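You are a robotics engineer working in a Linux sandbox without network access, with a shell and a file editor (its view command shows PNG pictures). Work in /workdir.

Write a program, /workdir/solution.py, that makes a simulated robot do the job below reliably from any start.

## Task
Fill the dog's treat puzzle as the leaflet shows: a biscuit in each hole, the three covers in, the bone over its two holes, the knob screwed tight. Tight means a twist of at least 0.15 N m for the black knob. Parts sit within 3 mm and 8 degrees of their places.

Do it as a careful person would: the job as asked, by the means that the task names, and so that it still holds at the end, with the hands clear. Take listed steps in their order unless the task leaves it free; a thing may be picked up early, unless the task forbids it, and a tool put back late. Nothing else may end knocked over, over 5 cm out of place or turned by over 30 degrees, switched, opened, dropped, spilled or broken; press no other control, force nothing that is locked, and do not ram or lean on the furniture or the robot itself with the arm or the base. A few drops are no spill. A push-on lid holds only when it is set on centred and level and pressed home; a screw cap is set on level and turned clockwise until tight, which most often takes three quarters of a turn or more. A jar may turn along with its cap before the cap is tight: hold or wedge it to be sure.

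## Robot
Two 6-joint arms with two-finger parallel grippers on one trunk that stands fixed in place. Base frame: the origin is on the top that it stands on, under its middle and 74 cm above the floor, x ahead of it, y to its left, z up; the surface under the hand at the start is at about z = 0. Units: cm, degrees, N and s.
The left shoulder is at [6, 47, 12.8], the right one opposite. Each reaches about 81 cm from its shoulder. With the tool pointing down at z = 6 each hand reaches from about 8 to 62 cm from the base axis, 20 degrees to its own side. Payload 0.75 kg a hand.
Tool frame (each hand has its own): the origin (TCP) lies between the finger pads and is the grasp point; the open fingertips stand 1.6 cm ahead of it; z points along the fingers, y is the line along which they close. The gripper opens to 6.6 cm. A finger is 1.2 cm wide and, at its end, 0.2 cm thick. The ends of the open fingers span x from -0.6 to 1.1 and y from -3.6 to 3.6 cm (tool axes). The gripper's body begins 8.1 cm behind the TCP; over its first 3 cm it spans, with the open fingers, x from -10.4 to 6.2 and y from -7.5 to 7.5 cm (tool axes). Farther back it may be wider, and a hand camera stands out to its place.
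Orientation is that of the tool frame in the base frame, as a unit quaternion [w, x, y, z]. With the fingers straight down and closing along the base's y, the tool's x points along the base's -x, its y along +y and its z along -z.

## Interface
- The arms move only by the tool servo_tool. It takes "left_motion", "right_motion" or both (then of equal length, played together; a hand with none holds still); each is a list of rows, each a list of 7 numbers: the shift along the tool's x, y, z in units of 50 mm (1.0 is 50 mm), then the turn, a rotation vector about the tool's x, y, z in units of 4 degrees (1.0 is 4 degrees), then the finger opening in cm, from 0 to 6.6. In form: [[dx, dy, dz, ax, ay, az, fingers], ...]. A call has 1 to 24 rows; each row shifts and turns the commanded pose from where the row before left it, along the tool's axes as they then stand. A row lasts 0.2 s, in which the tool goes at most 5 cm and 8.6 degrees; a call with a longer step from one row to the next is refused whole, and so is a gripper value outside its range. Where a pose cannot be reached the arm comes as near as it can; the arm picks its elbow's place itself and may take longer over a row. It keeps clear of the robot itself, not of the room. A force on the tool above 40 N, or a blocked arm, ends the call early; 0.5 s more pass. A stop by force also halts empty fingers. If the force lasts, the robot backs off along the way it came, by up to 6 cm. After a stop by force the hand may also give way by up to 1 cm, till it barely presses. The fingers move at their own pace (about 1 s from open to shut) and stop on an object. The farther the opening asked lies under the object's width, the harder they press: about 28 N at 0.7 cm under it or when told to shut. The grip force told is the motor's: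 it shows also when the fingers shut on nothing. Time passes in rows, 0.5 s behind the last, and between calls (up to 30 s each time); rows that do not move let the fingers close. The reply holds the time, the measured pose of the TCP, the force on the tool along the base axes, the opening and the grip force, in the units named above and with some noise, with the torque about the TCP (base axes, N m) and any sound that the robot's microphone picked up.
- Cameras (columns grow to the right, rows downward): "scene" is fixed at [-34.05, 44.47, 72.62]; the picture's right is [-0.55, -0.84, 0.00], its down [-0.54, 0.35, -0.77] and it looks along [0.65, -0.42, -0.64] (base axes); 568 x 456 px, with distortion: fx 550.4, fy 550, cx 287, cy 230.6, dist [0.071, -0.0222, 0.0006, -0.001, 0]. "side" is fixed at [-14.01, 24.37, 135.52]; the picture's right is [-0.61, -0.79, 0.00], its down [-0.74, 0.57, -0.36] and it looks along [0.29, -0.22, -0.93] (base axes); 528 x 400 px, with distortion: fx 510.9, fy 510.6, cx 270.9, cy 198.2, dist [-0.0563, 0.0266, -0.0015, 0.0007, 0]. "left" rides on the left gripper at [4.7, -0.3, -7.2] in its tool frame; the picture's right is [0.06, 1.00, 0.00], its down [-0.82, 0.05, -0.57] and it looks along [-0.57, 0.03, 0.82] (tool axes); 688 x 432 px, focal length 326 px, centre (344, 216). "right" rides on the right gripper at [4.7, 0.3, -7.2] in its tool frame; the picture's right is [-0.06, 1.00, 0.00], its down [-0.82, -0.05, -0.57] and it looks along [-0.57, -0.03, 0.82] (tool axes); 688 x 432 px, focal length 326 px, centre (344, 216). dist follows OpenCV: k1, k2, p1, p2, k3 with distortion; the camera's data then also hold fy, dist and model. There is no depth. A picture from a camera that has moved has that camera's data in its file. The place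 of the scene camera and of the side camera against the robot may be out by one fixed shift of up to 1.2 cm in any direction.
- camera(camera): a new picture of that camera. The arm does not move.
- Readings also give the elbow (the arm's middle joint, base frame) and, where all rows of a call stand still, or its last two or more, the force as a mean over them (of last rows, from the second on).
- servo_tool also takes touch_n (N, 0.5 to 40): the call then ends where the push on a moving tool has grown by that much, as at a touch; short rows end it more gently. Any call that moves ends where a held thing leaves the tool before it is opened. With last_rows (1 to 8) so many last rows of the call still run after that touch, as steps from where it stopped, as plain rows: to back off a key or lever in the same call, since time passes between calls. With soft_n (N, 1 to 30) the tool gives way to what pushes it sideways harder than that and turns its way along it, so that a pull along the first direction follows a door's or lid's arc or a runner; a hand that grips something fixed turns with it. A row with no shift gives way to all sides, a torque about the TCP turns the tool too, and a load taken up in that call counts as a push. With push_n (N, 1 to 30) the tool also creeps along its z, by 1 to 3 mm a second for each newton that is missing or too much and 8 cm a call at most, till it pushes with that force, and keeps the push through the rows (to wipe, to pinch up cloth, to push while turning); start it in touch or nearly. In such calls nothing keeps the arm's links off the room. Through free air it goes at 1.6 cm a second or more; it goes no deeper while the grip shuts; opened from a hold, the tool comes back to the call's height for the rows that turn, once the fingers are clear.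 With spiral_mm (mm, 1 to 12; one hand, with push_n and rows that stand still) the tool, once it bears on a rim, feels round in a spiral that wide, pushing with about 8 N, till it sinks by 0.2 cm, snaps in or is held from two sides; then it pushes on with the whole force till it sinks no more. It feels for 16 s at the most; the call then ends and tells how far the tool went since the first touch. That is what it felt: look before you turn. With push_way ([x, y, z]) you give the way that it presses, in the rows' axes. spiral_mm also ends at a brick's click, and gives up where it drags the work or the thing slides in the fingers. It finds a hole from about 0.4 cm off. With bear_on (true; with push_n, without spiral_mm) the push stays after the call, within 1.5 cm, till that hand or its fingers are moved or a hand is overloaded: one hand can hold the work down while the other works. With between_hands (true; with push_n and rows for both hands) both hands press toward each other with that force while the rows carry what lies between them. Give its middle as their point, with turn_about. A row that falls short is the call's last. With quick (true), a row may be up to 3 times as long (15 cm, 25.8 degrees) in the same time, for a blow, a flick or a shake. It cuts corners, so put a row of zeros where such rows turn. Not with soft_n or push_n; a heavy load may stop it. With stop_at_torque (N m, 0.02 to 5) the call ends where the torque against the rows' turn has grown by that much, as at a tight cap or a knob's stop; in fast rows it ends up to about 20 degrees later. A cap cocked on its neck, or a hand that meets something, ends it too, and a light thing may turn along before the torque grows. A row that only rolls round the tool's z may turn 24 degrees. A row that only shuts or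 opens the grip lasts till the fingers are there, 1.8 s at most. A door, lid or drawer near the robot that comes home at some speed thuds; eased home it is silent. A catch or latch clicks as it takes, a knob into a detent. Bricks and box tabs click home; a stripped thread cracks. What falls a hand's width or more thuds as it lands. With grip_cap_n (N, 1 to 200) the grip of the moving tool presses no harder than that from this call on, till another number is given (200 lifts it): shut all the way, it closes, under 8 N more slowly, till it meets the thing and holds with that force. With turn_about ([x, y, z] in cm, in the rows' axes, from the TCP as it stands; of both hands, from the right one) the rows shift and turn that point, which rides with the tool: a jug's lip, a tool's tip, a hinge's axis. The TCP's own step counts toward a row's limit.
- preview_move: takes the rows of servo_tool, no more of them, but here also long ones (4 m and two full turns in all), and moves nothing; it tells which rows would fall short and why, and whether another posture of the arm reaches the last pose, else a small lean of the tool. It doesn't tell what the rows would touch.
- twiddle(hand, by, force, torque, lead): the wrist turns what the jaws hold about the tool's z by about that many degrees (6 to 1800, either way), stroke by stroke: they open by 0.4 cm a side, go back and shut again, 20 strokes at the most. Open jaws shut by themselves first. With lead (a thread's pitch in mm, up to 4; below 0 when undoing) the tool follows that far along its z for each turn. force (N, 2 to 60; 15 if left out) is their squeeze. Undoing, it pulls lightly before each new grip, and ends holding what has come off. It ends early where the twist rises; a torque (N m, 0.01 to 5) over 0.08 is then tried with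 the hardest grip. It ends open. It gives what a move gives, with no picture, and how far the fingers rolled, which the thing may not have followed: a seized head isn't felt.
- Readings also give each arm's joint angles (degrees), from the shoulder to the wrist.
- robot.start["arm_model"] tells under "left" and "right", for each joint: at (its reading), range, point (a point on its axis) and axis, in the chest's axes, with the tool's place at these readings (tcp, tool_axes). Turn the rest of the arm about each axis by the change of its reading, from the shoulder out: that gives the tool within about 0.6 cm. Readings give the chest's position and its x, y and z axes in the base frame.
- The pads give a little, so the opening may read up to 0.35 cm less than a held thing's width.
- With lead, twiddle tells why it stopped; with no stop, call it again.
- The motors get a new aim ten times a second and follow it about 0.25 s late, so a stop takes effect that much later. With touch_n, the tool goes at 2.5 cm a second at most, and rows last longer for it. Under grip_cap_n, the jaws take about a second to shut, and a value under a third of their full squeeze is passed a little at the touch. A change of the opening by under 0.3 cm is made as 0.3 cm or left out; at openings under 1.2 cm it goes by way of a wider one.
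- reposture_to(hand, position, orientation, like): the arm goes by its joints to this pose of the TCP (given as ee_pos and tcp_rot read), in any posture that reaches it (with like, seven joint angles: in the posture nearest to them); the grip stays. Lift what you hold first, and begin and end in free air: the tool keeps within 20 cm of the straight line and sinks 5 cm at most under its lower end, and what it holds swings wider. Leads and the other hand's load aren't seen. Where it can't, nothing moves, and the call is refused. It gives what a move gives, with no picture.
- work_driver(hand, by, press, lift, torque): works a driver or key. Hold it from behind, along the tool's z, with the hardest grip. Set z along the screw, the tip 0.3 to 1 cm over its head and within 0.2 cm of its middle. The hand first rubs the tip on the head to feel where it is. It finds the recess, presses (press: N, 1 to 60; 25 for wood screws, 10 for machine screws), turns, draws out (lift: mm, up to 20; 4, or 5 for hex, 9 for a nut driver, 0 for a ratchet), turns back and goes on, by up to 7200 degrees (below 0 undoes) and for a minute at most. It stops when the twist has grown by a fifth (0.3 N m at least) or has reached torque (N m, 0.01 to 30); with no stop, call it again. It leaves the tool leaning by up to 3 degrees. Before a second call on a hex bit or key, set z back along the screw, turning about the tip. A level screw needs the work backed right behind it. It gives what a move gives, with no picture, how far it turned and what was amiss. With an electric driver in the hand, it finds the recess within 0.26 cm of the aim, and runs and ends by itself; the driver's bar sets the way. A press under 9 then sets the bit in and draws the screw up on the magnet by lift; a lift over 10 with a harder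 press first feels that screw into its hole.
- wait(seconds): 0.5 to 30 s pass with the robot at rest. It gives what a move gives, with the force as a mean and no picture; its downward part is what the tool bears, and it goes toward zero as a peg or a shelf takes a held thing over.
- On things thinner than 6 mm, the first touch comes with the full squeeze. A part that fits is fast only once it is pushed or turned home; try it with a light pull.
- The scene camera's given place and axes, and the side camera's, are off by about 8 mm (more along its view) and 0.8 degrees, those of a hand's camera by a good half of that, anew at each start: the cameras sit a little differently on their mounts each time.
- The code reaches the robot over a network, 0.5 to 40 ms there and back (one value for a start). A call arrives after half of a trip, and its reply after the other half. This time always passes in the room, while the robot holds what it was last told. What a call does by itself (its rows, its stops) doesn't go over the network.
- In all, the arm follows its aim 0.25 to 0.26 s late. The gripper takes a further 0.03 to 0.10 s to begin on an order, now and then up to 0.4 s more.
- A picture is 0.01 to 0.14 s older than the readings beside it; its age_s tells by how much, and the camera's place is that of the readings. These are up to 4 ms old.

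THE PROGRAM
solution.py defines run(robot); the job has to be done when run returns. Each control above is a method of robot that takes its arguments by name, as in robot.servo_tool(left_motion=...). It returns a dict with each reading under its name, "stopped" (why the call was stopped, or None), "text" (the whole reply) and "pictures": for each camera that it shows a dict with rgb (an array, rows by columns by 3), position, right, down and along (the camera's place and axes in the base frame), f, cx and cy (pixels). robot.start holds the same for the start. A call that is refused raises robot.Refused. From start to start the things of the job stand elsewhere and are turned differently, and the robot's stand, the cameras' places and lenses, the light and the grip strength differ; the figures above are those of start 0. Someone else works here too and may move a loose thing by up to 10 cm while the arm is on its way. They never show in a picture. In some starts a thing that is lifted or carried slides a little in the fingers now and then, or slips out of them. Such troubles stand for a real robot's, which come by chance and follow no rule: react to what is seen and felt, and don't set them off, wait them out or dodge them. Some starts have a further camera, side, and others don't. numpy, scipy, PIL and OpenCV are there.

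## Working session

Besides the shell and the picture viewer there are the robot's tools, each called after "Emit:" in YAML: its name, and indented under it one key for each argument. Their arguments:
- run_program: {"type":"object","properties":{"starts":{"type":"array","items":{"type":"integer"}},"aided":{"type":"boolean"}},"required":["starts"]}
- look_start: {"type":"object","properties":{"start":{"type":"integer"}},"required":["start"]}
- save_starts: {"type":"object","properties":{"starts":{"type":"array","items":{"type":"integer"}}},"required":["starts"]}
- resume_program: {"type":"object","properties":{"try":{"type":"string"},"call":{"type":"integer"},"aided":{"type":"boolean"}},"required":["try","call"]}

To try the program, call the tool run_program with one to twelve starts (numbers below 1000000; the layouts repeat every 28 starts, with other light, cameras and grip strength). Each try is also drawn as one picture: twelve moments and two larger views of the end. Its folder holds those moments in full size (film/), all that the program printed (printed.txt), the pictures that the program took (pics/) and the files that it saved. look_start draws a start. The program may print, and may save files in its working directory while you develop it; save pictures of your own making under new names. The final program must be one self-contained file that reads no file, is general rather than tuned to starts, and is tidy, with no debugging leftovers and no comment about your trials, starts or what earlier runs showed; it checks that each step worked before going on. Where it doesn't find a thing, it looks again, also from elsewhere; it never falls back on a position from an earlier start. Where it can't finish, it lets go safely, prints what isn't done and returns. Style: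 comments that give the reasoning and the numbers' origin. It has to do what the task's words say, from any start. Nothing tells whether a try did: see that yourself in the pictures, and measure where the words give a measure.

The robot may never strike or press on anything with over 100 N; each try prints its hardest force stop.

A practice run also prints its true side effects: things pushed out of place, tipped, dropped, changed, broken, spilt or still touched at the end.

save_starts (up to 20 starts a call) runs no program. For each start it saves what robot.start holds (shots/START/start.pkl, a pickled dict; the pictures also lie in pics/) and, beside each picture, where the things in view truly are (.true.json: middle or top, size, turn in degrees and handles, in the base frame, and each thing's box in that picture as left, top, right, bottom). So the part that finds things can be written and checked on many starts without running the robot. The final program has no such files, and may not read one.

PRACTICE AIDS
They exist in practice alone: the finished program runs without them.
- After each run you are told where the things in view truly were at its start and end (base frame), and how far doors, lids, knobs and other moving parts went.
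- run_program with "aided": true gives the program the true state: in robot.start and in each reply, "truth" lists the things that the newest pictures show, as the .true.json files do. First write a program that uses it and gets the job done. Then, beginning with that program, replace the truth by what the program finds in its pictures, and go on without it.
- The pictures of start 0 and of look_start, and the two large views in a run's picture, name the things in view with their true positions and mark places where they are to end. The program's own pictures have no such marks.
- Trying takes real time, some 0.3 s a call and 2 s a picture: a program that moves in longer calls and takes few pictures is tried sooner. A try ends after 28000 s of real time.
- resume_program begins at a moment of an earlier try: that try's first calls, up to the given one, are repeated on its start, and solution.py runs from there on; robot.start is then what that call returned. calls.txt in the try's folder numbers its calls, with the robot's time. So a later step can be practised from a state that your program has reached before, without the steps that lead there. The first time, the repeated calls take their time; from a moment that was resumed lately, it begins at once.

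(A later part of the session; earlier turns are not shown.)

```bash
cd /workdir/dev/src; cat 30_vision.py
```

```text
# ---------------------------------------------------------------------------
# Pictures, and fitting a shape's pose to the edges in one.
# ---------------------------------------------------------------------------


def colour_maps(rgb):
    """For each material how much each pixel looks like it, from 0 to 1.

    The logs of red and of blue over green change little with light and shade. Typical
    (red, blue): table (-0.3, -0.5), wood (0.2, -0.8), biscuit (0.7, -1.2), covers (1.8, -0.6),
    (-0.7, 0.6) and (-1.0, -1.2), bone and knob (0, -0.1). Faces that are lit by the board turn
    towards its colour, and wood in the shade reddens, though less than a biscuit as dark.
    """
    log = np.log(rgb + 8)
    red, blue, bright = log[..., 0] - log[..., 1], log[..., 2] - log[..., 1], rgb.max(2)
    dark = -1.2 * np.log(rgb[..., :2].mean(2) + 15)
    warm = ramp(-blue, 0.25, 0.45)
    off_table = ramp(red, -0.22, -0.08)
    return {
        "dark": dark,
        "finger": np.minimum(dark, -1.2 * np.log(50)),  # without the edges between a finger's own faces
        "table": ramp(-red, 0.05, 0.18) * ramp(-blue, 0.05, 0.2),
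        "wood": ramp(red, -0.15, 0.12) * warm * ramp(-red, -1.1, -0.7),
        "biscuit": ramp(red + 0.0015 * bright, 0.68, 0.88) * warm * ramp(-red, -1.5, -1.1),
        "red": ramp(red + 0.25 * blue, 0.6, 1.0),
        "blue": 0.5 * ramp(blue, -0.42, -0.1) + 0.5 * ramp(blue - 0.5 * red, 0.1, 0.55),
        "green": ramp(-red - 0.6 * blue, 0.7, 1.1) * ramp(-blue, 0.2, 0.5),
        "white": off_table * ramp(blue, -0.6, -0.38) * ramp(-red, -0.4, -0.25) * ramp(bright, 60, 130),
        "black": np.maximum(ramp(-bright, -50, -25), off_table * ramp(-red, -0.7, -0.5) * ramp(-bright, -125, -75)),
    }


def white_balance(picture):
    """Gains that take a camera's colour cast out, going by the green of the table."""
    log = np.log(cv2.GaussianBlur(picture["rgb"].astype(np.float32), (0, 0), 1) + 8)
    red, blue = log[..., 0] - log[..., 1], log[..., 2] - log[..., 1]
    green = (red < -0.08) & (red > -0.7) & (blue < -0.15) & (log[..., 1] > 4)
    if green.mean() < 0.03:
        return np.ones(3, np.float32)
    return np.exp([-0.29 - np.median(red[green]), 0, -0.47 - np.median(blue[green])]).astype(np.float32)


def pick_pixels(image, pixels):
    pixels = pixels.astype(np.float32)
    return cv2.remap(image, pixels[..., 0], pixels[..., 1], cv2.INTER_LINEAR, borderValue=0)


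class View:
    """A picture of a hand camera. `free` is 1 where nothing is known to be in the way."""

    def __init__(self, picture, camera, balance):
        rgb = cv2.GaussianBlur(picture["rgb"] * balance, (0, 0), 0.7)
        self.maps = colour_maps(rgb)
        self.shade = np.sqrt(rgb + 2)  # evens out the contrast of dark and of light things
        self.camera = camera
        self.focal = picture["f"]
        self.centre = np.array([picture["cx"], picture["cy"]]) - 0.5
        self.free = np.ones(rgb.shape[:2], np.float32)

    def pixels(self, points):
        """Pixels of points that are given in the camera's frame."""
        return points[..., :2] / np.maximum(points[..., 2:], 0.3) * self.focal + self.centre

    def project(self, points):
        return self.pixels(carry(inv(self.camera), points))

    def on_plane(self, pixels, height):
        rays = at_height((pixels - self.centre) / self.focal, 1) @ self.camera[:3, :3].T
        eye = self.camera[:3, 3]
        return eye + rays * ((height - eye[2]) / np.minimum(rays[:, 2:], -1e-3))

    def hiding(self, solids, margin=2):
        """The same view with the convex solids (corners in the base frame) masked out."""
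        other = copy.copy(self)
        other.free = self.free.copy()
        for corners in solids:
            local = carry(inv(self.camera), corners)
            if local[:, 2].max() > 0.3:
                outline = cv2.convexHull(np.round(self.pixels(local)).astype(np.int32))
                cv2.fillConvexPoly(other.free, outline, 0)
                cv2.polylines(other.free, [outline], True, 0, 2 * margin + 1)
        return other


def project_edges(view, shape, placed):
    """The shape's visible edge points, with their pixels and outward normals in the picture."""
    relative = inv(view.camera) @ placed
    edges = shape.seen_from(inv(relative)[:3, 3])
    local = carry(relative, edges["point"])
    pixel = view.pixels(local)
    along = unit(view.pixels(local + 0.01 * edges["along"] @ relative[:3, :3].T) - pixel)
    out = view.pixels(local + 0.01 * edges["out"] @ relative[:3, :3].T) - pixel
    normal = along[:, ::-1] * (1, -1)
    edges.update(pixel=pixel, normal=normal * np.where((normal * out).sum(1) < 0, -1, 1)[:, None])
    in_view = (local[:, 2] > 1) & (abs(pixel - view.centre) < view.centre - 2).all(1)
    return {key: value[in_view] for key, value in edges.items()}


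def edge_strength(view, shape, edges, offsets):
    """Along each normal, at offsets half a pixel apart: how much it looks like that edge."""
    offsets = offsets[0] + 0.5 * np.arange(-3, len(offsets) + 3)
    line = edges["pixel"][:, None] + offsets[:, None] * edges["normal"][:, None]
    aside = (edges["normal"][:, ::-1] * (1, -1))[:, None]
    lines = np.concatenate([line - aside, line, line + aside])

    def profile(image):
        values = pick_pixels(image, lines)
        return values.reshape(3, len(line), *values.shape[1:]).mean(0)

    colour = np.choose(edges["colour"][:, None], [profile(view.maps[name]) for name in shape.colours])
    shade, free = profile(view.shade), pick_pixels(view.free, line) > 0.99
    slope = norm(shade[:, 4:-2] - shade[:, 2:-4], axis=2)
    inside, outside = colour[:, :-6], colour[:, 6:]
    # A crease, or an outline before a like colour, shows by the step in shading alone.
    by_shading = np.where(edges["crease"], 1.0, np.where(edges["mark"], 0.0, 0.4))[:, None]
    strength = by_shading * ramp(slope, 0.1, 0.8) * np.minimum(inside, outside) + np.maximum(inside - outside, 0)
    free = free[:, :-6] & free[:, 6:]
    return np.clip(strength, 0, 1) * free, slope, free


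def find_edges(view, shape, placed, reach):
    """Looks for each edge point within reach (pixels) of where it is expected."""
    edges = project_edges(view, shape, placed)
    if len(edges["pixel"]) < 8:
        return None
    offsets = np.arange(-reach - 2, reach + 2.1, 0.5)
    strength, slope, free = edge_strength(view, shape, edges, offsets)
    rows = np.arange(len(slope))
    best = 4 + np.argmax((strength * np.exp(-0.6 * (offsets / reach) ** 2))[:, 4:-4], 1)
    # Colour tells which edge it is, but the steepest shading tells best just where.
    window = best[:, None] + np.arange(-3, 4)
    peak = window[rows, np.argmax(slope[rows[:, None], window], 1)]
    before, top, after = (slope[rows, peak + k] for k in (-1, 0, 1))
    fine = np.clip(0.5 * (before - after) / np.minimum(before - 2 * top + after, -1e-6), -0.5, 0.5)
    edges["found"] = edges["pixel"] + (offsets[peak] + 0.5 * fine)[:, None] * edges["normal"]
    edges["hit"] = strength[rows, best] > 0.2
    return {key: value[free[:, len(offsets) // 2]] for key, value in edges.items()}


class Fit:
    """A pose, the share and number of edge points that agree, and the information matrix."""

    def __init__(self, placed, score=0.0, count=0, information=None):
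        self.pose, self.score, self.count, self.information = placed, score, count, information


def fit_shape(view, shape, expected, spread, start=None, reaches=(6, 4, 2, 2), axes=None):
    """Robust least squares on the edges. spread: how far (shift, turn) the pose may be from the
    expected one, in its own axes or in the given ones."""
    into_axes = np.eye(6) if axes is None else np.kron(np.eye(2), axes.T @ expected[:3, :3])
    prior = into_axes.T @ np.diag(1 / np.square(spread)) @ into_axes
    placed = expected if start is None else start
    for reach in reaches:
        edges = find_edges(view, shape, placed, reach)
        if edges is None or edges["hit"].sum() < 8:
            return Fit(placed)
        point, normal, found = (edges[key][edges["hit"]] for key in ("point", "normal", "found"))
        for width in np.maximum(reach * np.array([0.8, 0.5, 0.35]), 0.9):
            relative = inv(view.camera) @ placed
            local = carry(relative, point)
            miss = ((found - view.pixels(local)) * normal).sum(1)
            pull = np.c_[normal, -(normal * local[:, :2]).sum(1) / local[:, 2]] * view.focal / local[:, 2:]
            pull = pull @ relative[:3, :3]
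            rate = np.c_[pull, np.radians(np.cross(point, pull))]
            # Neighbouring points err alike, so each counts as if it were good to 1.5 pixels.
            weight = 1 / (1 + (miss / width) ** 2) ** 2 / 1.5**2
            information = rate.T @ (rate * weight[:, None])
            wanted = rate.T @ (weight * miss) - prior @ step_between(expected, placed)
            placed = nudged(placed, np.linalg.solve(information + prior, wanted))
    count = int((abs(miss) < 1.2).sum())
    return Fit(placed, count / len(edges["hit"]), count, information)


def match_poses(view, shape, poses, radius):
    """Slides the outline of each pose over the picture by up to radius (cm); best ones first."""
    ranked = []
    for placed in poses:
        edges = project_edges(view, shape, placed)
        outline = ~edges["crease"] & ~edges["mark"]
        if outline.sum() < 8:
            continue
        keep = np.flatnonzero(outline)[:: 1 + outline.sum() // 60]
        pixel, normal, colour = (edges[key][keep] for key in ("pixel", "normal", "colour"))
        depth = carry(inv(view.camera), placed[:3, 3])[2]
        steps = np.linspace(-radius, radius, 2 * int(np.ceil(radius / max(0.13, 2 * depth / view.focal))) + 1)
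        shifts = np.stack(np.meshgrid(steps, steps), -1).reshape(-1, 2)
        total = np.zeros(len(shifts))
        for number in np.unique(colour):
            at = pixel[colour == number] + shifts[:, None] * view.focal / depth
            gap = max(2.0, 0.12 * view.focal / depth) * normal[colour == number]
            image = view.maps[shape.colours[number]]
            drop = pick_pixels(image, at - gap) - pick_pixels(image, at + gap)
            total += (drop * pick_pixels(view.free, at)).sum(1)
        shift = view.camera[:3, :2] @ shifts[np.argmax(total)]
        ranked.append((total.max() / len(keep), moved(placed, shift)))
    return [placed for _, placed in sorted(ranked, key=lambda entry: -entry[0])]


def find_board(view, spread):
    """Looks for the board anywhere in the picture; None if it is not there."""
    cell = 0.5
    xs, ys = np.arange(-25, 85, cell), np.arange(-75, 75, cell)
    ground = at_height(np.stack(np.meshgrid(xs, ys), -1).reshape(-1, 2), BOARD_TOP)
    pixels = view.project(ground).reshape(len(ys), len(xs), 2)
    wood, free = pick_pixels(view.maps["wood"], pixels), pick_pixels(view.free, pixels)
    if (wood * free).sum() * cell**2 < 30:
        return None
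    # Seen from straight above, wood should fill the outline and end there, and holes be dark.
    light = -pick_pixels(view.maps["dark"], pixels)
    bright = ramp(light - np.percentile(light[wood * free > 0.5], 70), -0.9, -0.3)
    plan = (wood * (0.4 + 0.6 * bright) - 0.45) * free
    template = np.zeros((88, 88), np.float32)
    template[19:69, 9:79] = -1
    template[25:63, 15:73] = 1
    for x, y in PLAIN_HOLES + tuple(centre for centre, _ in RECESSES.values()):
        cv2.circle(template, (round(43.5 + x / cell), round(43.5 + y / cell)), 3, -2, -1)
    peaks = []
    for yaw in range(0, 360, 6):
        turned = cv2.warpAffine(template, cv2.getRotationMatrix2D((43.5, 43.5), -yaw, 1), (88, 88))
        _, height, _, (column, row) = cv2.minMaxLoc(cv2.matchTemplate(plan, turned, cv2.TM_CCORR))
        peaks.append((height, upright(xs[column] + 43.5 * cell, ys[row] + 43.5 * cell, BOARD_TOP, yaw)))
    fits = [fit_shape(view, BOARD, placed, spread, reaches=(14, 12, 9, 6, 4, 2, 2))
            for _, placed in sorted(peaks, key=lambda peak: -peak[0])[:8]]
    best = max(fits, key=lambda fit: fit.count * fit.score)
    return best if best.score > 0.7 and best.count > 110 else None
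```

```bash
cd /workdir/dev/src; cat 40_arm.py 50_calibration.py
```

```text
# ---------------------------------------------------------------------------
# Moving an arm exactly, although its joints are soft and their readings are off.
# ---------------------------------------------------------------------------


class Setback(Exception):
    """A step did not work out; it is tried afresh from what can be seen then."""


class Stuck(Exception):
    """The job cannot be finished."""


def camera_pose(picture):
    left, _, right = np.linalg.svd(np.c_[picture["right"], picture["down"], picture["along"]])
    return pose(left @ right, picture["position"])


def steps_between(first, second, length=3.0, turn=6.0):
    """Poses on the straight way, the second included; 3 cm and 6 degrees fit in a row."""
    step = step_between(first, second)
    count = int(np.ceil(max(norm(step[:3]) / length, norm(step[3:]) / turn, 1e-6)))
    return [nudged(first, step * k / count) for k in range(1, count)] + [second]


class Arm:
    """One arm. Poses given to and by it are true ones: calibration is applied inside.

    A joint only follows once its aim is ahead by more than its friction band, so its lag
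    (aim less reading) is middle + PLAY or middle - PLAY after moving up or down. The middle
    depends on the load and is kept up to date from every move.
    """

    # Half widths of the bands in degrees, a little under those of slow sweeps to and fro:
    # falling short is put right by the next step, while overshooting would hunt.
    PLAY = np.array([0.24, 0.7, 0.45, 0.1, 0.1, 0.25])

    def __init__(self, robot, side):
        self.robot, self.side = robot, side
        self.offsets = np.zeros(6)
        self.middle = np.zeros(6)
        self.opening = OPEN
        self.shunned = []  # poses at which the present step has failed
        self._read(robot.start)
        self.aim = self.read_pose
        self.given_mount = inv(self.read_pose) @ camera_pose(robot.start["pictures"][side])
        self.mount = self.given_mount
        self.balance = white_balance(robot.start["pictures"][side])

    def _read(self, reply):
        w, x, y, z = reply[self.side + "_tcp_rot"]
        self.read_pose = pose(Rotation.from_quat([x, y, z, w]).as_matrix(), reply[self.side + "_ee_pos"])
        # The joints are read to 0.1 degrees, the left arm's mirrored; the TCP's place to 0.1 mm.
        sign = -1 if self.side == "left" else 1
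        q = np.delete(reply[self.side + "_joint angles"], 2) * np.array([sign, 1, 1, sign, 1, sign])
        rates = point_rates(self.side, q)
        miss = self.read_pose[:3, 3] - forward(self.side, q)[:3, 3]
        self.q = q + rates.T @ np.linalg.solve(rates @ rates.T + 0.04 * np.eye(3), miss)
        self.force = np.array(reply[self.side + "_force"])
        self.gap = reply[self.side + "_finger_gap"]
        self.torque = np.array(reply[self.side + "_wrist_torque"])

    @property
    def tool(self):
        return forward(self.side, self.q + self.offsets)

    def joints_for(self, tool, spare=1.0):
        """The readings at which the hand truly has this pose; None if that is out of reach.
        spare scales the margins, which plans need to be wider than the moves that follow them."""
        q = backward(self.side, tool)
        if q is None:
            return None
        q = q - self.offsets
        # The elbow is straight at 11 degrees and the wrist at 0; close to that the arm gets inexact.
        bent = q[2] > 11 + 13 * spare and q[4] > 12 * spare
        return q if bent and (q > JOINT_LOW + 5 * spare).all() and (q < JOINT_HIGH - 5 * spare).all() else None

    def play(self, aims, rest=0, learn=True, **options):
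        """Sends the aims (poses as the motors read them) as rows, and then rest still rows.
        learn: the load on the joints is a lasting one, so that their lag is worth keeping."""
        rows, last = [], self.aim
        for aim in aims:
            for between in steps_between(last, aim, 4.8, 8.2):
                step = step_between(last, between)
                rows.append((between, [*map(float, step / (5, 5, 5, 4, 4, 4)), self.opening]))
                last = between
        rows += [(last, [0.0] * 6 + [self.opening])] * rest
        before = self.q
        for first in range(0, len(rows), 24):
            chunk = rows[first:first + 24]
            try:
                reply = self.robot.servo_tool(**{self.side + "_motion": [row for _, row in chunk]}, **options)
            except self.robot.Refused as refusal:
                raise Setback(f"the {self.side} arm refused to move: {refusal}") from None
            self.aim = chunk[-1][0]
            if self.took(reply):
                return reply
        if learn:
            self._learn_lag(before)
        return reply

    def took(self, reply):
        """Takes in a reply. True if the call ended early: the robot then aims where it stands."""
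        self._read(reply)
        early = bool(reply["stopped"]) or "out of reach" in reply["text"] or "now the measured" in reply["text"]
        if early:
            self.aim = self.read_pose
        return early

    def _learn_lag(self, before):
        aimed = backward(self.side, self.aim)
        if aimed is None:
            return
        lag, change = aimed - self.q, self.q - before
        edge = lag - np.sign(change) * self.PLAY
        middle = np.where((abs(change) > 0.25) & (self.PLAY > 0.2), edge, self.middle)
        self.middle = np.clip(np.clip(middle, lag - self.PLAY, lag + self.PLAY), -2, 2)

    def _must(self, aims, rest=0, **options):
        """True if all was played, False after a stop at the asked torque; other stops are setbacks."""
        last = aims[-1] if aims else self.aim
        reply = self.play(aims, rest, **options)
        if "torque grew" in (reply["stopped"] or ""):
            return False
        if reply["stopped"] or self.aim is not last:
            raise Setback(f"the {self.side} arm was stopped: {reply['stopped'] or 'out of reach'}")
        return True

    def follow(self, tools, rest=0, **options):
        """Goes through true poses, each joint aimed ahead by its lag."""
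        aims, q = [], self.q
        for tool in tools:
            goal = self.joints_for(tool, spare=0.3)
            if goal is None:
                raise Setback(f"a pose is out of the {self.side} arm's reach")
            aims.append(forward(self.side, goal + self.middle + self.PLAY * np.clip((goal - q) / 0.3, -1, 1)))
            q = goal
        return self._must(aims, rest, **options)

    def straight(self, tool, length=2.0, rest=0):
        self.follow(steps_between(self.tool, tool, length), rest)

    def shift_to(self, *places):
        """Takes the TCP through places by shifts alone: rows that turn add about 1 mm of scatter."""
        aim, q, aims, goals = self.aim, self.q, [], [self.tool[:3, 3]]
        for place in places:
            goals += list(np.linspace(goals[-1], place, int(np.ceil(norm(place - goals[-1]) / 0.6 + 1e-6)) + 1)[1:])
        for goal in goals[1:]:
            for _ in range(80):  # the aim is drawn on, by half steps, until the joints would have followed
                aimed = backward(self.side, aim)
                if aimed is None:
                    raise Setback(f"a place is out of the {self.side} arm's reach")
                after = np.clip(q, aimed - self.middle - self.PLAY, aimed - self.middle + self.PLAY)
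                short = goal - forward(self.side, after + self.offsets)[:3, 3]
                if norm(short) < 0.01:
                    break
                aim = moved(aim, 0.5 * short)
            aims.append(aim)
            q = after
        self._must(aims)

    def settle(self, place, sideways=0.06, upward=0.1, point=(0, 0, 0), tries=7):
        """Shifts until the point of the tool is at the place. False if it does not get there."""
        for attempt in range(tries + 1):
            short = place - carry(self.tool, point)
            if norm(short[:2]) < sideways and abs(short[2]) < upward:
                return True
            if attempt < tries:
                self.shift_to(self.tool[:3, 3] + short)
        return False

    def fingers(self, opening, squeeze=None):
        self.opening = float(opening)
        self._must([], 2, learn=False, **({} if squeeze is None else {"grip_cap_n": float(squeeze)}))

    def look(self):
        """The arm is at rest, so its last readings hold. The camera's place as given with the
        picture is not used: it is off by a shift that does not turn with the hand."""
        return Shot(self, self.robot.camera(camera=self.side)["pictures"][self.side], self.q, self.gap)


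class Shot:
    """A picture with the readings that go with it, to be viewed under the latest calibration."""

    def __init__(self, arm, picture, q, gap):
        self.arm, self.picture, self.q, self.gap = arm, picture, q, gap

    def tool(self):
        return forward(self.arm.side, self.q + self.arm.offsets)

    def view(self):
        view = View(self.picture, self.tool() @ self.arm.mount, self.arm.balance)
        return view.hiding([carry(self.tool(), screen) for screen in finger_screens(self.gap)], margin=3)
# ---------------------------------------------------------------------------
# Calibration. Each joint reads off by a constant of up to some degrees, and each camera
# sits up to 2 cm from its given place. Pictures of the board and of the fingers give both.
# ---------------------------------------------------------------------------

OFFSET_SPREAD = np.array([1.2, 0.5, 0.5, 3.0, 2.0, 2.5])
MOUNT_SPREAD = np.array([0.4, 0.4, 1.2, 0.6, 0.6, 0.6])
ARM_SCATTER = np.array([0.03, 0.03, 0.03, 0.08, 0.08, 0.08])  # what the constants leave unexplained


def whitener(fit, relative):
    """Scales a miss of the fitted pose (relative: as the camera has it) to unit variance."""
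    back = inv(relative)
    lever = np.cross(back[:3, 3], back[:3, :3].T).T * np.pi / 180
    transfer = np.block([[back[:3, :3], lever], [np.zeros((3, 3)), back[:3, :3]]])
    variance = inv(fit.information + 1e-3 * np.eye(6)) + transfer @ np.diag(ARM_SCATTER**2) @ transfer.T
    return np.linalg.cholesky(inv(variance)).T


class Calibration:
    def __init__(self, arms):
        self.arms = arms
        self.boards, self.fingers = [], {}

    def add_fingers(self, shot):
        """The fingers' edges tell where the camera sits on the hand. Something dark behind them
        can mislead the fit, so only the best picture of each opening is kept."""
        arm, shape = shot.arm, finger_shape(shot.gap)
        view = View(shot.picture, np.eye(4), arm.balance)
        expected = inv(arm.given_mount)
        fits = [fit_shape(view, shape, expected, MOUNT_SPREAD, moved(expected, depth * UP),
                          (16, 12, 8, 5, 3, 2, 2), axes=np.eye(3))
                for depth in np.arange(-2.8, 2.5, 0.4)]
        best, key = max(fits, key=lambda fit: fit.count), (arm, shot.gap > OPEN / 2)
        if best.score > 0.9 and (key not in self.fingers or best.count > self.fingers[key].count):
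            self.fingers[key] = best
            arm.mount = inv(best.pose)

    def add_board(self, shot, view, fit):
        relative = inv(view.camera) @ fit.pose
        self.boards.append((shot, relative, whitener(fit, relative)))

    def _adjust(self, stay):
        """Least squares; stay numbers, for each picture, the place at which the board then stood."""
        fingers = [(arm, fit.pose, whitener(fit, fit.pose)) for (arm, _), fit in self.fingers.items()]

        def unpack(values):
            arms = {arm: (values[12 * k:12 * k + 6], nudged(arm.given_mount, values[12 * k + 6:12 * k + 12]))
                    for k, arm in enumerate(self.arms)}
            return arms, [upright(x, y, BOARD_TOP, yaw) for x, y, yaw in values[24:].reshape(-1, 3)]

        def misses(values):
            arms, boards = unpack(values)
            parts = [values[:24] / np.tile(np.r_[OFFSET_SPREAD, MOUNT_SPREAD], 2)]
            parts += [scale @ step_between(relative, inv(arms[arm][1])) for arm, relative, scale in fingers]
            for (shot, relative, scale), number in zip(self.boards, stay):
                offsets, mount = arms[shot.arm]
                camera = forward(shot.arm.side, shot.q + offsets) @ mount
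                parts.append(scale @ step_between(camera @ relative, boards[number]))
            return np.concatenate(parts)

        guess = [np.r_[arm.offsets, step_between(arm.given_mount, arm.mount)] for arm in self.arms]
        for number in range(stay[-1] + 1):
            shot, relative, _ = self.boards[list(stay).index(number)]
            board = shot.tool() @ shot.arm.mount @ relative
            guess.append([board[0, 3], board[1, 3], yaw_of(board)])
        result = least_squares(misses, np.concatenate(guess), method="lm", ftol=1e-4)
        return result.cost, *unpack(result.x)

    def solve(self):
        """Updates the arms and returns the board's latest pose.

        Someone may have slid the board between two pictures. A sound fit costs less than 3 a
        picture; while it costs more, the break in the series that helps most is allowed for.
        """
        count = len(self.boards)
        stay = np.zeros(count, int)
        best = self._adjust(stay)
        for _ in range(min(3, count - 1)):
            if best[0] < 10 + 3 * count:
                break
            options = [stay + (np.arange(count) >= k) for k in range(1, count) if stay[k] == stay[k - 1]]
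            best, stay = min(((self._adjust(option), option) for option in options), key=lambda pair: pair[0][0])
        self.cost, arms, boards = best
        for arm, (offsets, mount) in arms.items():
            arm.offsets, arm.mount = offsets, mount
        return boards[-1]

    def is_sound(self):
        seen = all(sum(shot.arm is arm for shot, _, _ in self.boards) >= 4 and (arm, True) in self.fingers
                   for arm in self.arms)
        return seen and self.cost < 20 + 3.5 * len(self.boards)
```

```bash
cd /workdir/dev/src; cat 60_scene.py 70_plan.py
```

```text
# ---------------------------------------------------------------------------
# What is known of the table: where things lie, and what the hands must keep clear of.
# ---------------------------------------------------------------------------


class Thing:
    def __init__(self, kind, placed):
        self.kind, self.pose = kind, placed


def solids_of(things):
    return [corners for thing in things for corners in thing.kind.shape.corners_at(thing.pose)]


class Seat:
    """A part's place in the board's frame. rim: the height at which it first meets the board."""

    def __init__(self, kind, centre, height, rim, name):
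        self.kind, self.local, self.rim, self.name = kind, upright(*centre, height), rim, name
        self.filled = False


def leaflet_steps():
    """The seats in the order of the leaflet."""
    seats = [Seat(BISCUIT, centre, -HOLE_DEPTH, -RECESS_DEPTH, f"biscuit under the {kind.name}")
             for kind, (centre, _) in RECESSES.items()]
    seats += [Seat(BISCUIT, centre, -HOLE_DEPTH, 0, f"{which} biscuit under the bone")
              for which, centre in zip(("first", "second"), PLAIN_HOLES)]
    seats += [Seat(kind, centre, -RECESS_DEPTH, 0, kind.name) for kind, (centre, _) in RECESSES.items()]
    return seats + [Seat(BONE, STUD, 0, STUD_HEIGHT, "bone"), Seat(KNOB, STUD, BONE.height, STUD_HEIGHT, "knob")]


def rod(start, end, radius):
    """An eight-sided bar between two points, as a shape and its pose."""
    start, end = np.array(start, float), np.array(end, float)
    along = unit(end - start)
    across = unit(np.cross(along, (0.02, 1, 0.03)))
    octagon = circle(radius / np.cos(np.pi / 8), count=16)[1::2]
    shape = Shape().solid(None, octagon, [(0, 0), (0, norm(end - start))], 0)
    return shape, pose(np.c_[across, np.cross(along, across), along], start)


# The robot's trunk, which leans back, the columns under its shoulders, and the plates under those.
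ROBOT_PARTS = [rod((0, 0, 0), (0, 0, 4.5), 6.0), rod((0, 0, 0), (0, 0, 9), 4.5), rod((0, 0, 8), (-18, 0, 48), 3.0)]
ROBOT_PARTS += [rod((x, y, 0), (x, y, 17), 6.0) for x, y, _ in SHOULDER.values()]
FOOT_PLATES = [rod((x, y, 0), (x, y, 1.5), 10.0) for x, y, _ in SHOULDER.values()]

# Walls stand close beyond the table top. It is sure to cover the first area, which ends with the
# arms' feet, and is taken to go on towards the second only as far as it has been seen to.
SURE_AREA = np.array([[-6.0, -55.0], [70.0, 55.0]])
WIDEST_AREA = np.array([[-14.0, -80.0], [80.0, 80.0]])


def ground_grid(area, cell):
    return np.stack(np.meshgrid(*(np.arange(*ends, cell) for ends in area.T), indexing="ij"), -1)


def best_sighting(view, kind, fits, least_score, least_share):
    """The pose that most edges agree with, if they are enough of those in view and of all that face the camera."""
    best = max(fits, key=lambda fit: fit.count * fit.score, default=None)
    if best is None or best.score < least_score:
        return None
    facing = len(kind.shape.seen_from(carry(inv(best.pose), view.camera[:3, 3]))["point"])
    return best.pose if best.count > least_share * facing else None


def locate(view, kind, near, radius, any_yaw=False):
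    """The pose of a part within radius of a known one; None if it is not there."""
    turns = np.arange(0, kind.period, 10) - kind.period / 2 if any_yaw and kind.period else [0]
    depth, lean = (0.3, 1.0) if lean_of(near) < 1 else (0.7, 8.0)
    fits = []
    for start in match_poses(view, kind.shape, [near @ upright(0, 0, 0, turn) for turn in turns], radius)[:3]:
        ray = start[:3, 3] - view.camera[:3, 3]
        start = moved(start, ray * (near[2, 3] - start[2, 3]) / ray[2])
        fits.append(fit_shape(view, kind.shape, start, [1, 1, depth, lean, lean, 10 if kind.period else 0.1]))
    return best_sighting(view, kind, [fit for fit in fits if abs(fit.pose[2, 3] - near[2, 3]) < 0.4 + depth], 0.55, 0.35)


def locate_fallen(view, kind, place):
    """The pose of a part that lies any way up, with its middle about at the place; or None."""
    # Biscuit and bone are the same either way up; an overturned cover rests at 125 degrees.
    leans = (20, 45, 90) if kind in (BISCUIT, BONE) else (20, 45, 90, 125, 180)
    tips = [np.eye(3)] + [rot_z(way) @ rot_y(lean) @ rot_z(-way) for lean in leans for way in range(0, 360, 30)]
    turned = [tip @ rot_z(turn) for tip in tips for turn in range(0, kind.period or 1, 15)]
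    eye = view.camera[:3, 3]
    middles = [place + (eye - place) * rise / (eye - place)[2] for rise in (0, 1.5)]
    poses = [pose(rot, middle - rot[:, 2] * kind.height / 2) for rot in turned for middle in middles]
    fits = [fit_shape(view, kind.shape, start, [2, 2, 2, 25, 25, 25 if kind.period else 0.1], reaches=(10, 8, 6, 4, 2, 2))
            for start in match_poses(view, kind.shape, poses, 0.6 + 0.3 * kind.radius)[:30]]
    return best_sighting(view, kind, [fit for fit in fits if -0.6 < kind.lowest(fit.pose) < 7], 0.6, 0.45)


class Scene:
    def __init__(self, arms):
        self.arms = arms
        self.board = self.leaflet = None
        self.doubt = 4.0  # how far the hands may be off, as long as they are not calibrated
        self.seats = leaflet_steps()
        self.loose = []
        self.fallen = set()  # kinds of which a part has left the fingers and not been found again
        self.area = SURE_AREA.copy()
        spots = ground_grid(SURE_AREA + ((-2, -10), (0, 10)), 2.0).reshape(-1, 2)
        reach = np.min([norm(spots - shoulder[:2], axis=1) for shoulder in SHOULDER.values()], 0)
        self.spots = at_height(spots[(reach > 11) & (reach < 68) & (norm(spots, axis=1) > 6)], 0.8)
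        self.unseen = np.ones(len(self.spots), bool)

    def seated(self):
        return [Thing(seat.kind, self.board @ seat.local) for seat in self.seats if seat.filled]

    def count(self, kind):
        return sum(thing.kind is kind for thing in self.loose + self.seated())

    def on_board(self, points):
        return (abs(carry(inv(self.board), points)[..., :2]) < BOARD_HALF).all(-1)

    def distrust(self, place, radius):
        """Marks the table round a place as having to be looked at again."""
        self.unseen |= norm(self.spots[:, :2] - place[:2], axis=1) < radius

    def tall_things(self, arm, with_other_arm=True):
        """All that stands higher than the parts, as (shape, pose), without this arm."""
        things = list(ROBOT_PARTS)
        if self.leaflet is not None:
            things.append((LEAFLET, self.leaflet @ LEAFLET_UPRIGHT))
        for other in self.arms:
            if with_other_arm and other is not arm:
                elbow, wrist, tool = arm_chain(other.side, other.q + other.offsets)
                things += [rod(SHOULDER[other.side], elbow, 5.0), rod(elbow, wrist, 5.0),
                           rod(*carry(tool, [(0, 0, 2), (0, 0, -24)]), 6.0),
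                           rod(*carry(tool, [(-2, 0, -7), (-2, 0, -14)]), 9.0)]
        return things

    def obstacles(self, arm, but=None, near_margin=0.1, with_other_arm=True):
        bodies = [(shape, placed, 1.0 + self.doubt) for shape, placed in self.tall_things(arm, with_other_arm)]
        bodies += [(shape, placed, near_margin) for shape, placed in FOOT_PLATES]
        if self.board is not None:
            bodies.append((BOARD, self.board, near_margin + self.doubt))
            bodies += [(thing.kind.shape, thing.pose, near_margin)
                       for thing in self.loose + self.seated() if but not in (thing, thing.kind)]
        return Obstacles(bodies, self.area)

    def clear_view(self, view, arm):
        """The view without what might be mistaken for a part: the leaflet's drawings, the robot."""
        things = self.tall_things(arm) + FOOT_PLATES
        return view.hiding([corners for shape, placed in things for corners in shape.corners_at(placed)])

    def board_view(self, view):
        """The view without the parts that cover marks of the board."""
        screens = []
        for thing in self.seated():
            shrink = np.diag([0.8, 0.8, 1, 1]) if thing.kind in RECESSES else np.eye(4)
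            if thing.kind not in (BISCUIT, BONE):
                screens += thing.kind.shape.corners_at(thing.pose @ shrink)
        return view.hiding(screens)

    def track_board(self, view):
        """Refits the board, which may have been slid. False if the view does not pin it down."""
        shapes = [BOARD]
        if any(thing.kind is BONE for thing in self.seated()):  # it hides two holes, and may swing round the stud
            shapes = [BOARD.joined(BONE.shape, upright(*STUD, 0, turn)) for turn in np.arange(-9, 9.1, 1.5)]
        expected, marks = upright(*self.board[:2, 3], BOARD_TOP, yaw_of(self.board)), self.board_view(view)
        fit = max((fit_shape(marks, shape, expected, [0.5, 0.5, 0.12, 0.3, 0.3, 1.5], reaches=(10, 6, 4, 2, 2))
                   for shape in shapes), key=lambda fit: fit.count)
        if fit.score < 0.7:
            fit = find_board(view, [2, 2, 0.15, 0.3, 0.3, 5])
            if fit is None:
                return False
        if fit.count > 25:
            self.board = fit.pose
        variance = inv(fit.information[np.ix_([0, 1, 5], [0, 1, 5])] + 1e-6 * np.eye(3))
        return bool((np.sqrt(np.diag(variance)) < (0.06, 0.06, 0.5)).all())

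    def survey(self, view, arm):
        """Enters the parts that a view shows on the table, and ticks off the area seen."""
        whole = self.clear_view(view, arm)
        view = whole.hiding(BOARD.corners_at(self.board))
        on_board = self.on_board(self.spots)
        pixels = view.project(self.spots + BOARD_TOP * np.outer(on_board, UP))[:, None] + circle(12, count=6)
        shown = np.where(on_board, *(pick_pixels(each.free, pixels).min(1) > 0.99 for each in (whole, view)))
        self.unseen &= ~(shown & (norm(self.spots - view.camera[:3, 3], axis=1) < 55))
        self._widen_area(view)
        view = view.hiding(solids_of(thing for thing in self.loose if lean_of(thing.pose) > 1))
        for kind in KINDS:
            for place in self._blobs(view, kind) if kind not in self.fallen else ():
                found = locate(view, kind, upright(*place[:2]), 0.5 + 0.4 * kind.radius, any_yaw=True)
                if found is not None:
                    self.enter(kind, levelled(found))
                    if kind is not BISCUIT:  # a cover's handle might pass for a biscuit, the bone's hole for the knob
                        view = view.hiding(kind.shape.corners_at(found), 0)

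    def suspects(self, view, arm, kind):
        """Places, on the table or on the board, with a part's colour that no known part accounts for."""
        known = [thing for thing in self.loose + self.seated() if thing.kind is kind or thing.kind in RECESSES]
        return self._blobs(self.clear_view(view, arm).hiding(solids_of(known), 4), kind)

    def _widen_area(self, view):
        grid = ground_grid(WIDEST_AREA, 1.0)
        ground = np.dstack([grid, np.zeros(grid.shape[:2])])
        green = pick_pixels(view.maps["table"] * view.free, view.project(ground)) > 0.95
        green &= norm(ground - view.camera[:3, 3], axis=2) < 2.5 * view.camera[2, 3]  # not at a grazing angle
        green = cv2.morphologyEx(green.astype(np.uint8), cv2.MORPH_OPEN, np.ones((7, 7))) > 0
        known = np.vstack([self.area, grid[green]])
        self.area = np.array([known.min(0), known.max(0)])

    def _blobs(self, view, kind):
        """Places of the patches of the part's colour that are about its size, the best fitting first."""
        mask = ((view.maps[kind.colour] > 0.5) & (view.free > 0)).astype(np.uint8)
        _, _, stats, middles = cv2.connectedComponentsWithStats(cv2.morphologyEx(mask, cv2.MORPH_OPEN, np.ones((3, 3))))
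        high, low = view.on_plane(middles[1:], BOARD_TOP + 0.8), view.on_plane(middles[1:], 0.8)
        places = np.where(self.on_board(high)[:, None], high, low)
        local = carry(inv(view.camera), places)
        sizes = stats[1:, cv2.CC_STAT_AREA] * (local[:, 2] / view.focal) ** 2 / kind.footprint
        inside = ((places[:, :2] > self.area[0]) & (places[:, :2] < self.area[1])).all(1)
        fitting = inside & (norm(local, axis=1) < 60) & (sizes > 0.15) & (sizes < 4)
        return places[fitting][np.argsort(abs(np.log(sizes[fitting])))]

    def enter(self, kind, placed):
        """Notes a part. There is one of each kind, but for the biscuits."""
        if kind in (BISCUIT, BONE) and placed[2, 2] < 0:
            placed = placed @ pose(rot_x(180), kind.height * UP)
        if lean_of(placed) < 3.5:  # less than this is the picture's error, as is a part deep in the table
            placed = levelled(moved(placed, max(0, -0.25 - placed[2, 3]) * UP))
        for seat in self.seats:
            if seat.kind is kind is BISCUIT and lean_of(placed) < 20 and norm(step_between(self.board @ seat.local, placed)[:3]) < 0.8:
                seat.filled = True
                return
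        for thing in self.loose:
            if thing.kind is kind and (kind is not BISCUIT or apart(thing.pose, placed) < 2.0):
                # Of the turns that look alike, the one that keeps a planned grip valid.
                turn = yaw_of(inv(placed) @ thing.pose)
                thing.pose = placed @ upright(0, 0, 0, turn - wrap(turn, kind.period) if kind.period else turn)
                return
        self.loose.append(Thing(kind, placed))

    def seat_miss(self, view, seat):
        """The fit of the seat's part, relative to where it should be."""
        kind = seat.kind
        shape = kind.shape.above(1.2 if kind is BISCUIT else 0.7) if seat.local[2, 3] < 0 else kind.shape
        expected = self.board @ (upright(*STUD, THREAD_START) if kind is KNOB else seat.local)
        if kind is BISCUIT:  # the rim of an empty hole could pass for its outline
            top = np.vstack([circle(radius, count=12) for radius in (0.2, 0.4, 0.6, 0.8)])
            pixels = view.project(carry(expected, at_height(top, kind.height)))
            if np.median(pick_pixels(view.maps[kind.colour], pixels[None])) < 0.45:
                return Fit(np.eye(4))
        fit = fit_shape(view, shape, expected, [0.3, 0.3, 0.5, 6, 6, 5 if kind.period else 0.1])
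        return Fit(inv(expected) @ fit.pose, fit.score, fit.count)

    def find_leaflet(self, views):
        """Tries poses of the sheet: it should be pale inside, with table just below its lower edge."""
        across = np.linspace(-20, 20, 11)
        inside = carry(SHEET_IN_LEAFLET, [(x, y, 0) for x in (-14.3, -8, 0) for y in across])
        outside = np.array([(-1.0, y, 0) for y in across] + [(x, y, 0) for x in (0, 2) for y in (-22.5, 22.5)] * 2)
        places = at_height(np.stack(np.meshgrid(np.arange(30, 70, 1.0), np.arange(-40, 41, 2.0)), -1).reshape(-1, 2), 0)
        best = (0.0, None)
        for yaw in range(-40, 41, 4):
            total = np.zeros(len(places))
            for view in views:
                for points, sign in ((inside, 0.5), (outside, -1)):
                    pixels = view.project(places[:, None] + points @ rot_z(yaw).T)
< truncated lines 260-297 >
...from facing outwards.
KEEP_OFF = RegularGridInterpolator(((-32, -16, 0, 16, 32), (0, 30, 60, 90, 120, 155)),
                                   [[12.3, 13.6, 15.1, 17.8, 20.4, 24.8],
                                    [12.6, 14.4, 16.1, 16.0, 17.1, 21.8],
                                    [13.9, 15.9, 16.8, 16.0, 16.7, 15.5],
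                                    [19.1, 17.8, 17.5, 16.0, 16.0, 13.9],
                                    [21.0, 19.9, 20.6, 17.8, 15.1, 13.0]])


def hand_points(gap, load=None):
    return np.vstack(both_fingers(FINGER_HULL, gap) + [GRIPPER_BODY] + ([] if load is None else [load]))


def hand_room(arm, tool, points, obstacles):
    """Room round the hand and the arm at a pose; minus infinity where it is out of reach."""
    q = arm.joints_for(tool)
    if q is None:
        return -np.inf
    elbow, wrist, _ = arm_chain(arm.side, q + arm.offsets)
    forearm = np.linspace(wrist, elbow, 5)[1:-1, None] + at_height(circle(3.5, count=4), -3.0)
    housing = SHOULDER[arm.side] + ELBOW_CORNERS @ (rot_z(q[0]) @ rot_y(q[1])).T
    points = np.vstack([carry(tool, points), forearm.reshape(-1, 3), housing])
    return min(obstacles.room(points), points[:, 2].min())


def grip_pose(kind, yaw, tilt):
    """The hand in the part's frame. A tilted fingertip hangs lower, so it is raised by that."""
    hand = hand_pose((0, 0, 0), yaw, tilt)
    height = kind.tips + 0.4 + 0.4 * np.sin(np.radians(min(abs(tilt), TILTS[-1])))
    return moved(hand, height * UP - hand[:3, :3] @ PAD)


def way_out(arm, rise):
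    """The place raised as straight as can be reached, keeping to the slot between the fingers."""
    tool = arm.tool
    ways = sorted((tool[:3, :3] @ rot_y(angle) @ -UP for angle in range(-60, 61, 2)), key=lambda way: -way[2])
    places = (tool[:3, 3] + rise * way / way[2] for way in ways if way[2] > 0.6)
    return next((place for place in places if arm.joints_for(pose(tool[:3, :3], place)) is not None), None)


def hover(arm, tool, rise, along_fingers=False):
    """The pose raised, and drawn towards the shoulder as far as that takes to reach it."""
    raised = moved(tool, rise * (tool[:3, 2] / tool[2, 2] if along_fingers else UP))
    inward = unit((SHOULDER[arm.side] - tool[:3, 3]) * (1, 1, 0))
    options = (moved(raised, distance * inward) for distance in np.arange(0, 12, 0.5))
    return next((option for option in options if arm.joints_for(option) is not None), raised)


def way_up(arm, tool):
    """The shift for a rise of 1 cm: along the fingers where they point in under the shoulder's bulge."""
    back, away = tool[:3, 2] / tool[2, 2], (tool[:3, 3] - SHOULDER[arm.side]) * (1, 1, 0)
    return back if norm(away) < 16 and back @ away > 0 else UP


def room_at_shoulder(arm, tool):
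    """By how much a low hand is farther out than it has to be. The robot goes by its readings."""
    if norm(tool[:2, 3] - SHOULDER[arm.side][:2]) > 27:
        return np.inf
    _, distance, _, turn, pitch, _ = polar(arm.side, forward(arm.side, arm.joints_for(tool)))
    return distance - KEEP_OFF((np.clip(-pitch, -32, 32), min(abs(turn), 155)))


def strain(arm, tool, rise, points, obstacles, least_bend=34):
    """How awkward it is to come down by rise to this pose: infinite if it cannot be done.
    The elbow's least bend keeps 0.8 cm of reach in hand for what later pictures show."""
    top = arm.joints_for(moved(tool, rise * UP))
    if top is None or top[2] < least_bend:
        return np.inf
    room = hand_room(arm, tool, points, obstacles)
    if room > 0:
        room = min(room, hand_room(arm, moved(tool, rise * UP), points, obstacles))
    if room <= 0:
        return np.inf
    failures = [step_between(failed, tool) for failed in arm.shunned]
    cost = sum(12 * np.exp(-(norm(step[:3]) / 5) ** 2 - (norm(step[3:]) / 20) ** 2) for step in failures)
    cost += 15 * max(0, 0.4 - room_at_shoulder(arm, tool))
    return cost + (max(0, 50 - top[2]) / 10) ** 2 + (top[5] / 110) ** 2 + (top[3] / 40) ** 2 + 4 * max(0, 0.6 - room)


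class Move:
    """One arm's way to take a part and set it down: its grip, the goal, and the part's turn there."""

    def __init__(self, cost=np.inf, arm=None, grip=None, goal=None, turn=0.0):
        self.cost, self.arm, self.grip, self.goal, self.turn = cost, arm, grip, goal, turn


def cheapest(moves):
    return min(moves, key=lambda move: move.cost, default=Move())


def grip_yaws(kind):
    return (0, 180) if kind is BONE else range(0, 360, 10)  # the bone is gripped across its bar


def plan_move(scene, thing, source, goal, rise):
    """The easiest move. The part stays level, so the hand's tilt is the same at both ends."""
    kind, best = thing.kind, Move()
    points = hand_points(kind.width + 2 * SIDE_ROOM)
    for arm in scene.arms:
        if max(norm(end[:2, 3] - SHOULDER[arm.side][:2]) for end in (source, goal)) > 72:
            continue
        obstacles = scene.obstacles(arm, but=thing, with_other_arm=False)
        for tilt in sorted([*TILTS, *(-tilt for tilt in TILTS[1:])], key=abs):
            base = (tilt / 11) ** 2 * (1 if tilt > 0 else 1.5)
            if base > best.cost:
                continue

            @functools.cache
            def setting(yaw):
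                tool = goal @ grip_pose(kind, yaw, tilt)
                return strain(arm, moved(tool, rise[0] * UP), rise[1] - rise[0], points, obstacles)

            for yaw in grip_yaws(kind):
                grip = grip_pose(kind, yaw, tilt)
                taking = base + strain(arm, source @ grip, 1.5, points, obstacles)
                if taking < best.cost:
                    turn = min(kind.likenesses(), key=lambda turn: setting((yaw + turn) % 360))
                    cost = taking + setting((yaw + turn) % 360)
                    if cost < best.cost:
                        best = Move(cost, arm, grip, goal, turn)
    return best


def plan_rescue(scene, thing):
    """A grip on an overturned part, from as near to its upper side as the table allows."""
    points, moves = hand_points(thing.kind.width + 2 * SIDE_ROOM), []
    for arm in scene.arms:
        obstacles = scene.obstacles(arm, near_margin=0.0, with_other_arm=False)
        for yaw, tilt in itertools.product(grip_yaws(thing.kind), range(-150, 151, 6)):
            grip = grip_pose(thing.kind, yaw, tilt)
            tool = thing.pose @ grip
            if abs(tool[2, 1]) < 0.3 and tool[2, 2] < -0.55:  # closing about level, fingers down
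                moves.append(Move(abs(tilt) / 4 + strain(arm, tool, 1.5, points, obstacles), arm, grip))
    return cheapest(moves)


def plan_release(arm, kind, hold, spot, obstacles):
    """Sets a held part down at a spot, as near to upright as the hand can have it."""
    points, best = hand_points(kind.width + 2 * SIDE_ROOM), Move()
    for lean, turn in itertools.product((0, 15, -15, 35, -35, 60, -60, 90, -90), kind.likenesses()):
        if abs(lean) / 3 < best.cost:
            goal = spot @ upright(0, 0, 0, turn)
            goal = pivoted(goal, rot_from_vector(lean * (goal @ inv(hold))[:3, 1]), goal[:3, 3])
            goal = moved(goal, -kind.lowest(goal) * UP)
            cost = abs(lean) / 3 + strain(arm, goal @ inv(hold), 1.5, points, obstacles)
            best = cheapest([best, Move(cost, arm, inv(hold), goal)])
    return best


def plan_seating(scene, thing, source, seat):
    # With a biscuit the fingertips go a little way into the recess, which has room for them.
    lowest = 0.2 - BISCUIT.tips - seat.local[2, 3] if seat.kind is BISCUIT else 0.0
    return plan_move(scene, thing, source, scene.board @ seat.local, (lowest, max(seat.rim, 0) + 1.3 - seat.local[2, 3]))


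def free_spots(scene, thing, seat):
    """Clear places on the table between a part and its seat, those best reached from both sides first."""
    kind, goal = thing.kind, scene.board @ seat.local
    obstacles = scene.obstacles(None, but=thing, near_margin=1.2, with_other_arm=False)
    reach = np.max([norm(scene.spots[:, :2] - SHOULDER[nearest_side(end[:3, 3])][:2], axis=1)
                    for end in (thing.pose, goal)], 0)
    outline, taken = kind.shape.corners()[::2], []
    for number in np.argsort(np.maximum(reach, 45) + 0.05 * norm(scene.spots - goal[:3, 3], axis=1) + 5 * scene.unseen):
        place = scene.spots[number]
        inset = min((place[:2] - scene.area[0]).min(), (scene.area[1] - place[:2]).min())
        if reach[number] > 68 or inset < 2 + kind.radius or any(norm(place - old) < 4 for old in taken):
            continue
        spots = [upright(*place[:2], 0, yaw) for yaw in (range(0, 180, 30) if kind is BONE else [0])]
        spots = [spot for spot in spots if obstacles.room(carry(spot, outline)) > 0]
        taken += [place] * bool(spots)
        yield from spots


def plan_stopover(scene, thing, seat, way_to, dead_end=np.inf):
    """The best move to a spot on the table; its cost includes the move from there to the seat,
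    or dead_end where there is none. way_to plans the move to a given spot."""
    best = Move()
    for number, spot in enumerate(itertools.islice(free_spots(scene, thing, seat), 80)):
        onward = min(plan_seating(scene, thing, spot, seat).cost, dead_end)
        if onward < best.cost:
            move = way_to(spot)
            move.cost += onward
            best = cheapest([best, move])
        if best.cost < 4 + number / 3:  # the longer the search, the less choosy
            break
    return best


def plan_fetch(scene, seat):
    """The part to fetch, the move, and whether that ends in the seat rather than on the way to it."""
    things = sorted((thing for thing in scene.loose if thing.kind is seat.kind),
                    key=lambda thing: apart(thing.pose, scene.board @ seat.local))
    things = [thing for thing in things if scene.on_board(thing.pose[:3, 3])] or things  # they may be in the way
    options = [(thing, plan_seating(scene, thing, thing.pose, seat), True) for thing in things]
    for thing in things:
        # A second grip is worth it where the direct move is very awkward.
        if min(move.cost for _, move, _ in options) > (10 if thing is things[0] else 25):
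            if lean_of(thing.pose) > 45:
                move = plan_rescue(scene, thing)
            else:
                move = plan_stopover(scene, thing, seat, lambda spot: plan_move(scene, thing, thing.pose, spot, (0, 1.5)))
            move.cost += 6
            options.append((thing, move, False))
    return min(options, key=lambda option: option[1].cost)


def knob_grip(yaw, tilt):
    """As grip_pose, but with the knob on the wrist's axis: an upright hand then only has to roll."""
    return grip_pose(KNOB, yaw, tilt) @ pose(place=(PAD[0] * max(0, 1 - tilt / 16), 0, 0))


def plan_stroke(arm, knob, obstacles):
    """The longest clockwise stroke about the knob: its length, the hand's first yaw and its tilt."""
    points, best = hand_points(KNOB.width + 2 * SIDE_ROOM), (0, 0, 0)
    for tilt in TILTS:
        first = None
        for yaw in heading(arm.side, knob[:3, 3]) + np.arange(160, -161, -8):
            tool = moved(knob_grip(yaw, tilt), knob[:3, 3])
            if hand_room(arm, tool, points, obstacles) < 0.1 or arm.joints_for(moved(tool, 0.6 * UP), spare=1.6) is None:
                first = None
                continue
            first = yaw if first is None else first
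            if first - yaw > best[0] + 8:
                best = (first - yaw, first, tilt)
    return best


def polar(side, tool):
    """A pose as seen from the shoulder: bearing, distance, height, and yaw, tilt and roll."""
    bearing = heading(side, tool[:3, 3])
    angles = Rotation.from_matrix(rot_z(-bearing) @ tool[:3, :3] @ rot_y(180)).as_euler("ZYX", degrees=True)
    return np.array([bearing, norm(tool[:2, 3] - SHOULDER[side][:2]), tool[2, 3], *angles])


def from_polar(side, values):
    bearing, distance, height, yaw, pitch, roll = values
    place = SHOULDER[side] * (1, 1, 0) + rot_z(bearing) @ (distance, 0, height)
    return pose(rot_z(bearing + yaw) @ rot_y(pitch) @ rot_x(roll) @ rot_y(180), place)


def plan_way(arm, goal, points, obstacles):
    """Legs of poses to the goal: up, round the shoulder and down, as low and direct as is clear."""
    ends = polar(arm.side, arm.tool), polar(arm.side, goal)
    rooms = [(end, np.nan_to_num(hand_room(arm, end, points, obstacles), neginf=-0.5)) for end in (arm.tool, goal)]

    def is_clear(tool):
        """Close to an end that is itself tight, the way may be as tight."""
        needed = min(room - 0.3 + 0.25 * max(0, norm(tool[:3, 3] - end[:3, 3]) - 3) for end, room in rooms)
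        return hand_room(arm, tool, points, obstacles) > min(needed, 0)

    hanging = max(end[2, 3] - carry(end, points)[:, 2].min() for end in (arm.tool, goal))
    spans = ((0, 75), (0, 58), (30, 58), (0, 52), (36, 52), (42, 56), (0, 45), (36, 38), (0, 30))
    detours = itertools.product((0, 4, 9, 16), spans, (1, 0))
    for lift, span, keep_tilt in sorted(detours, key=lambda way: way[0] - 0.2 * np.ptp(way[1]) - 3 * way[2]):
        vias = [np.array([end[0], np.clip(end[1], *span), max(end[2], CARRY_HEIGHT + hanging + lift), *end[3:]])
                for end in ends]
        if not keep_tilt:
            vias[0][3] = vias[1][3] = 0
        corners, legs = [ends[0], *vias, ends[1]], []
        for first, second in zip(corners, corners[1:]):
            change = abs(second - first) / (3.0 / np.radians(max(first[1], second[1])), 3.0, 3.0, 6.0, 6.0, 6.0)
            count = int(np.ceil(max(norm(change[:3]), norm(change[3:]) + abs(second - first)[0] / 8)))
            if change.max() > 0.02:
                legs.append([from_polar(arm.side, values) for values in np.linspace(first, second, count + 1)[1:]])
        if all(is_clear(tool) for leg in legs for tool in leg):
            return legs
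    raise Setback(f"the {arm.side} arm has no clear way")


def viewpoint(arm, target, distance, obstacles, turn=0.0, tilt=0.0):
    """A clear pose from which the target shows above the fingers, or else between them."""
    points = hand_points(OPEN)
    bearing = heading(arm.side, target)
    for back in range(0, 30, 3):
        for extra_turn, extra_tilt in ((0, 0), (0, 10), (-35, 0), (35, 0), (0, 20), (-70, 0), (70, 0)):
            hand = hand_pose((0, 0, 0), bearing + turn + extra_turn, tilt + extra_tilt)
            # 16 degrees off the fingers' line, as the camera has it, is the middle of the free rows.
            sight = arm.mount[:3, 3] + (distance + 7.2) * np.array([-np.tan(np.radians(16)), 0, 1])
            tool = moved(hand, target - hand[:3, :3] @ sight - back * rot_z(bearing)[:, 0])
            q = arm.joints_for(tool)
            # Neither stretched, nor folded or swung so far that the elbow stands out behind.
            if q is not None and q[2] > 35 and q[1] > -45 and abs(q[0]) < 120 and hand_room(arm, tool, points, obstacles) > 1.0:
                return tool
    return None
```

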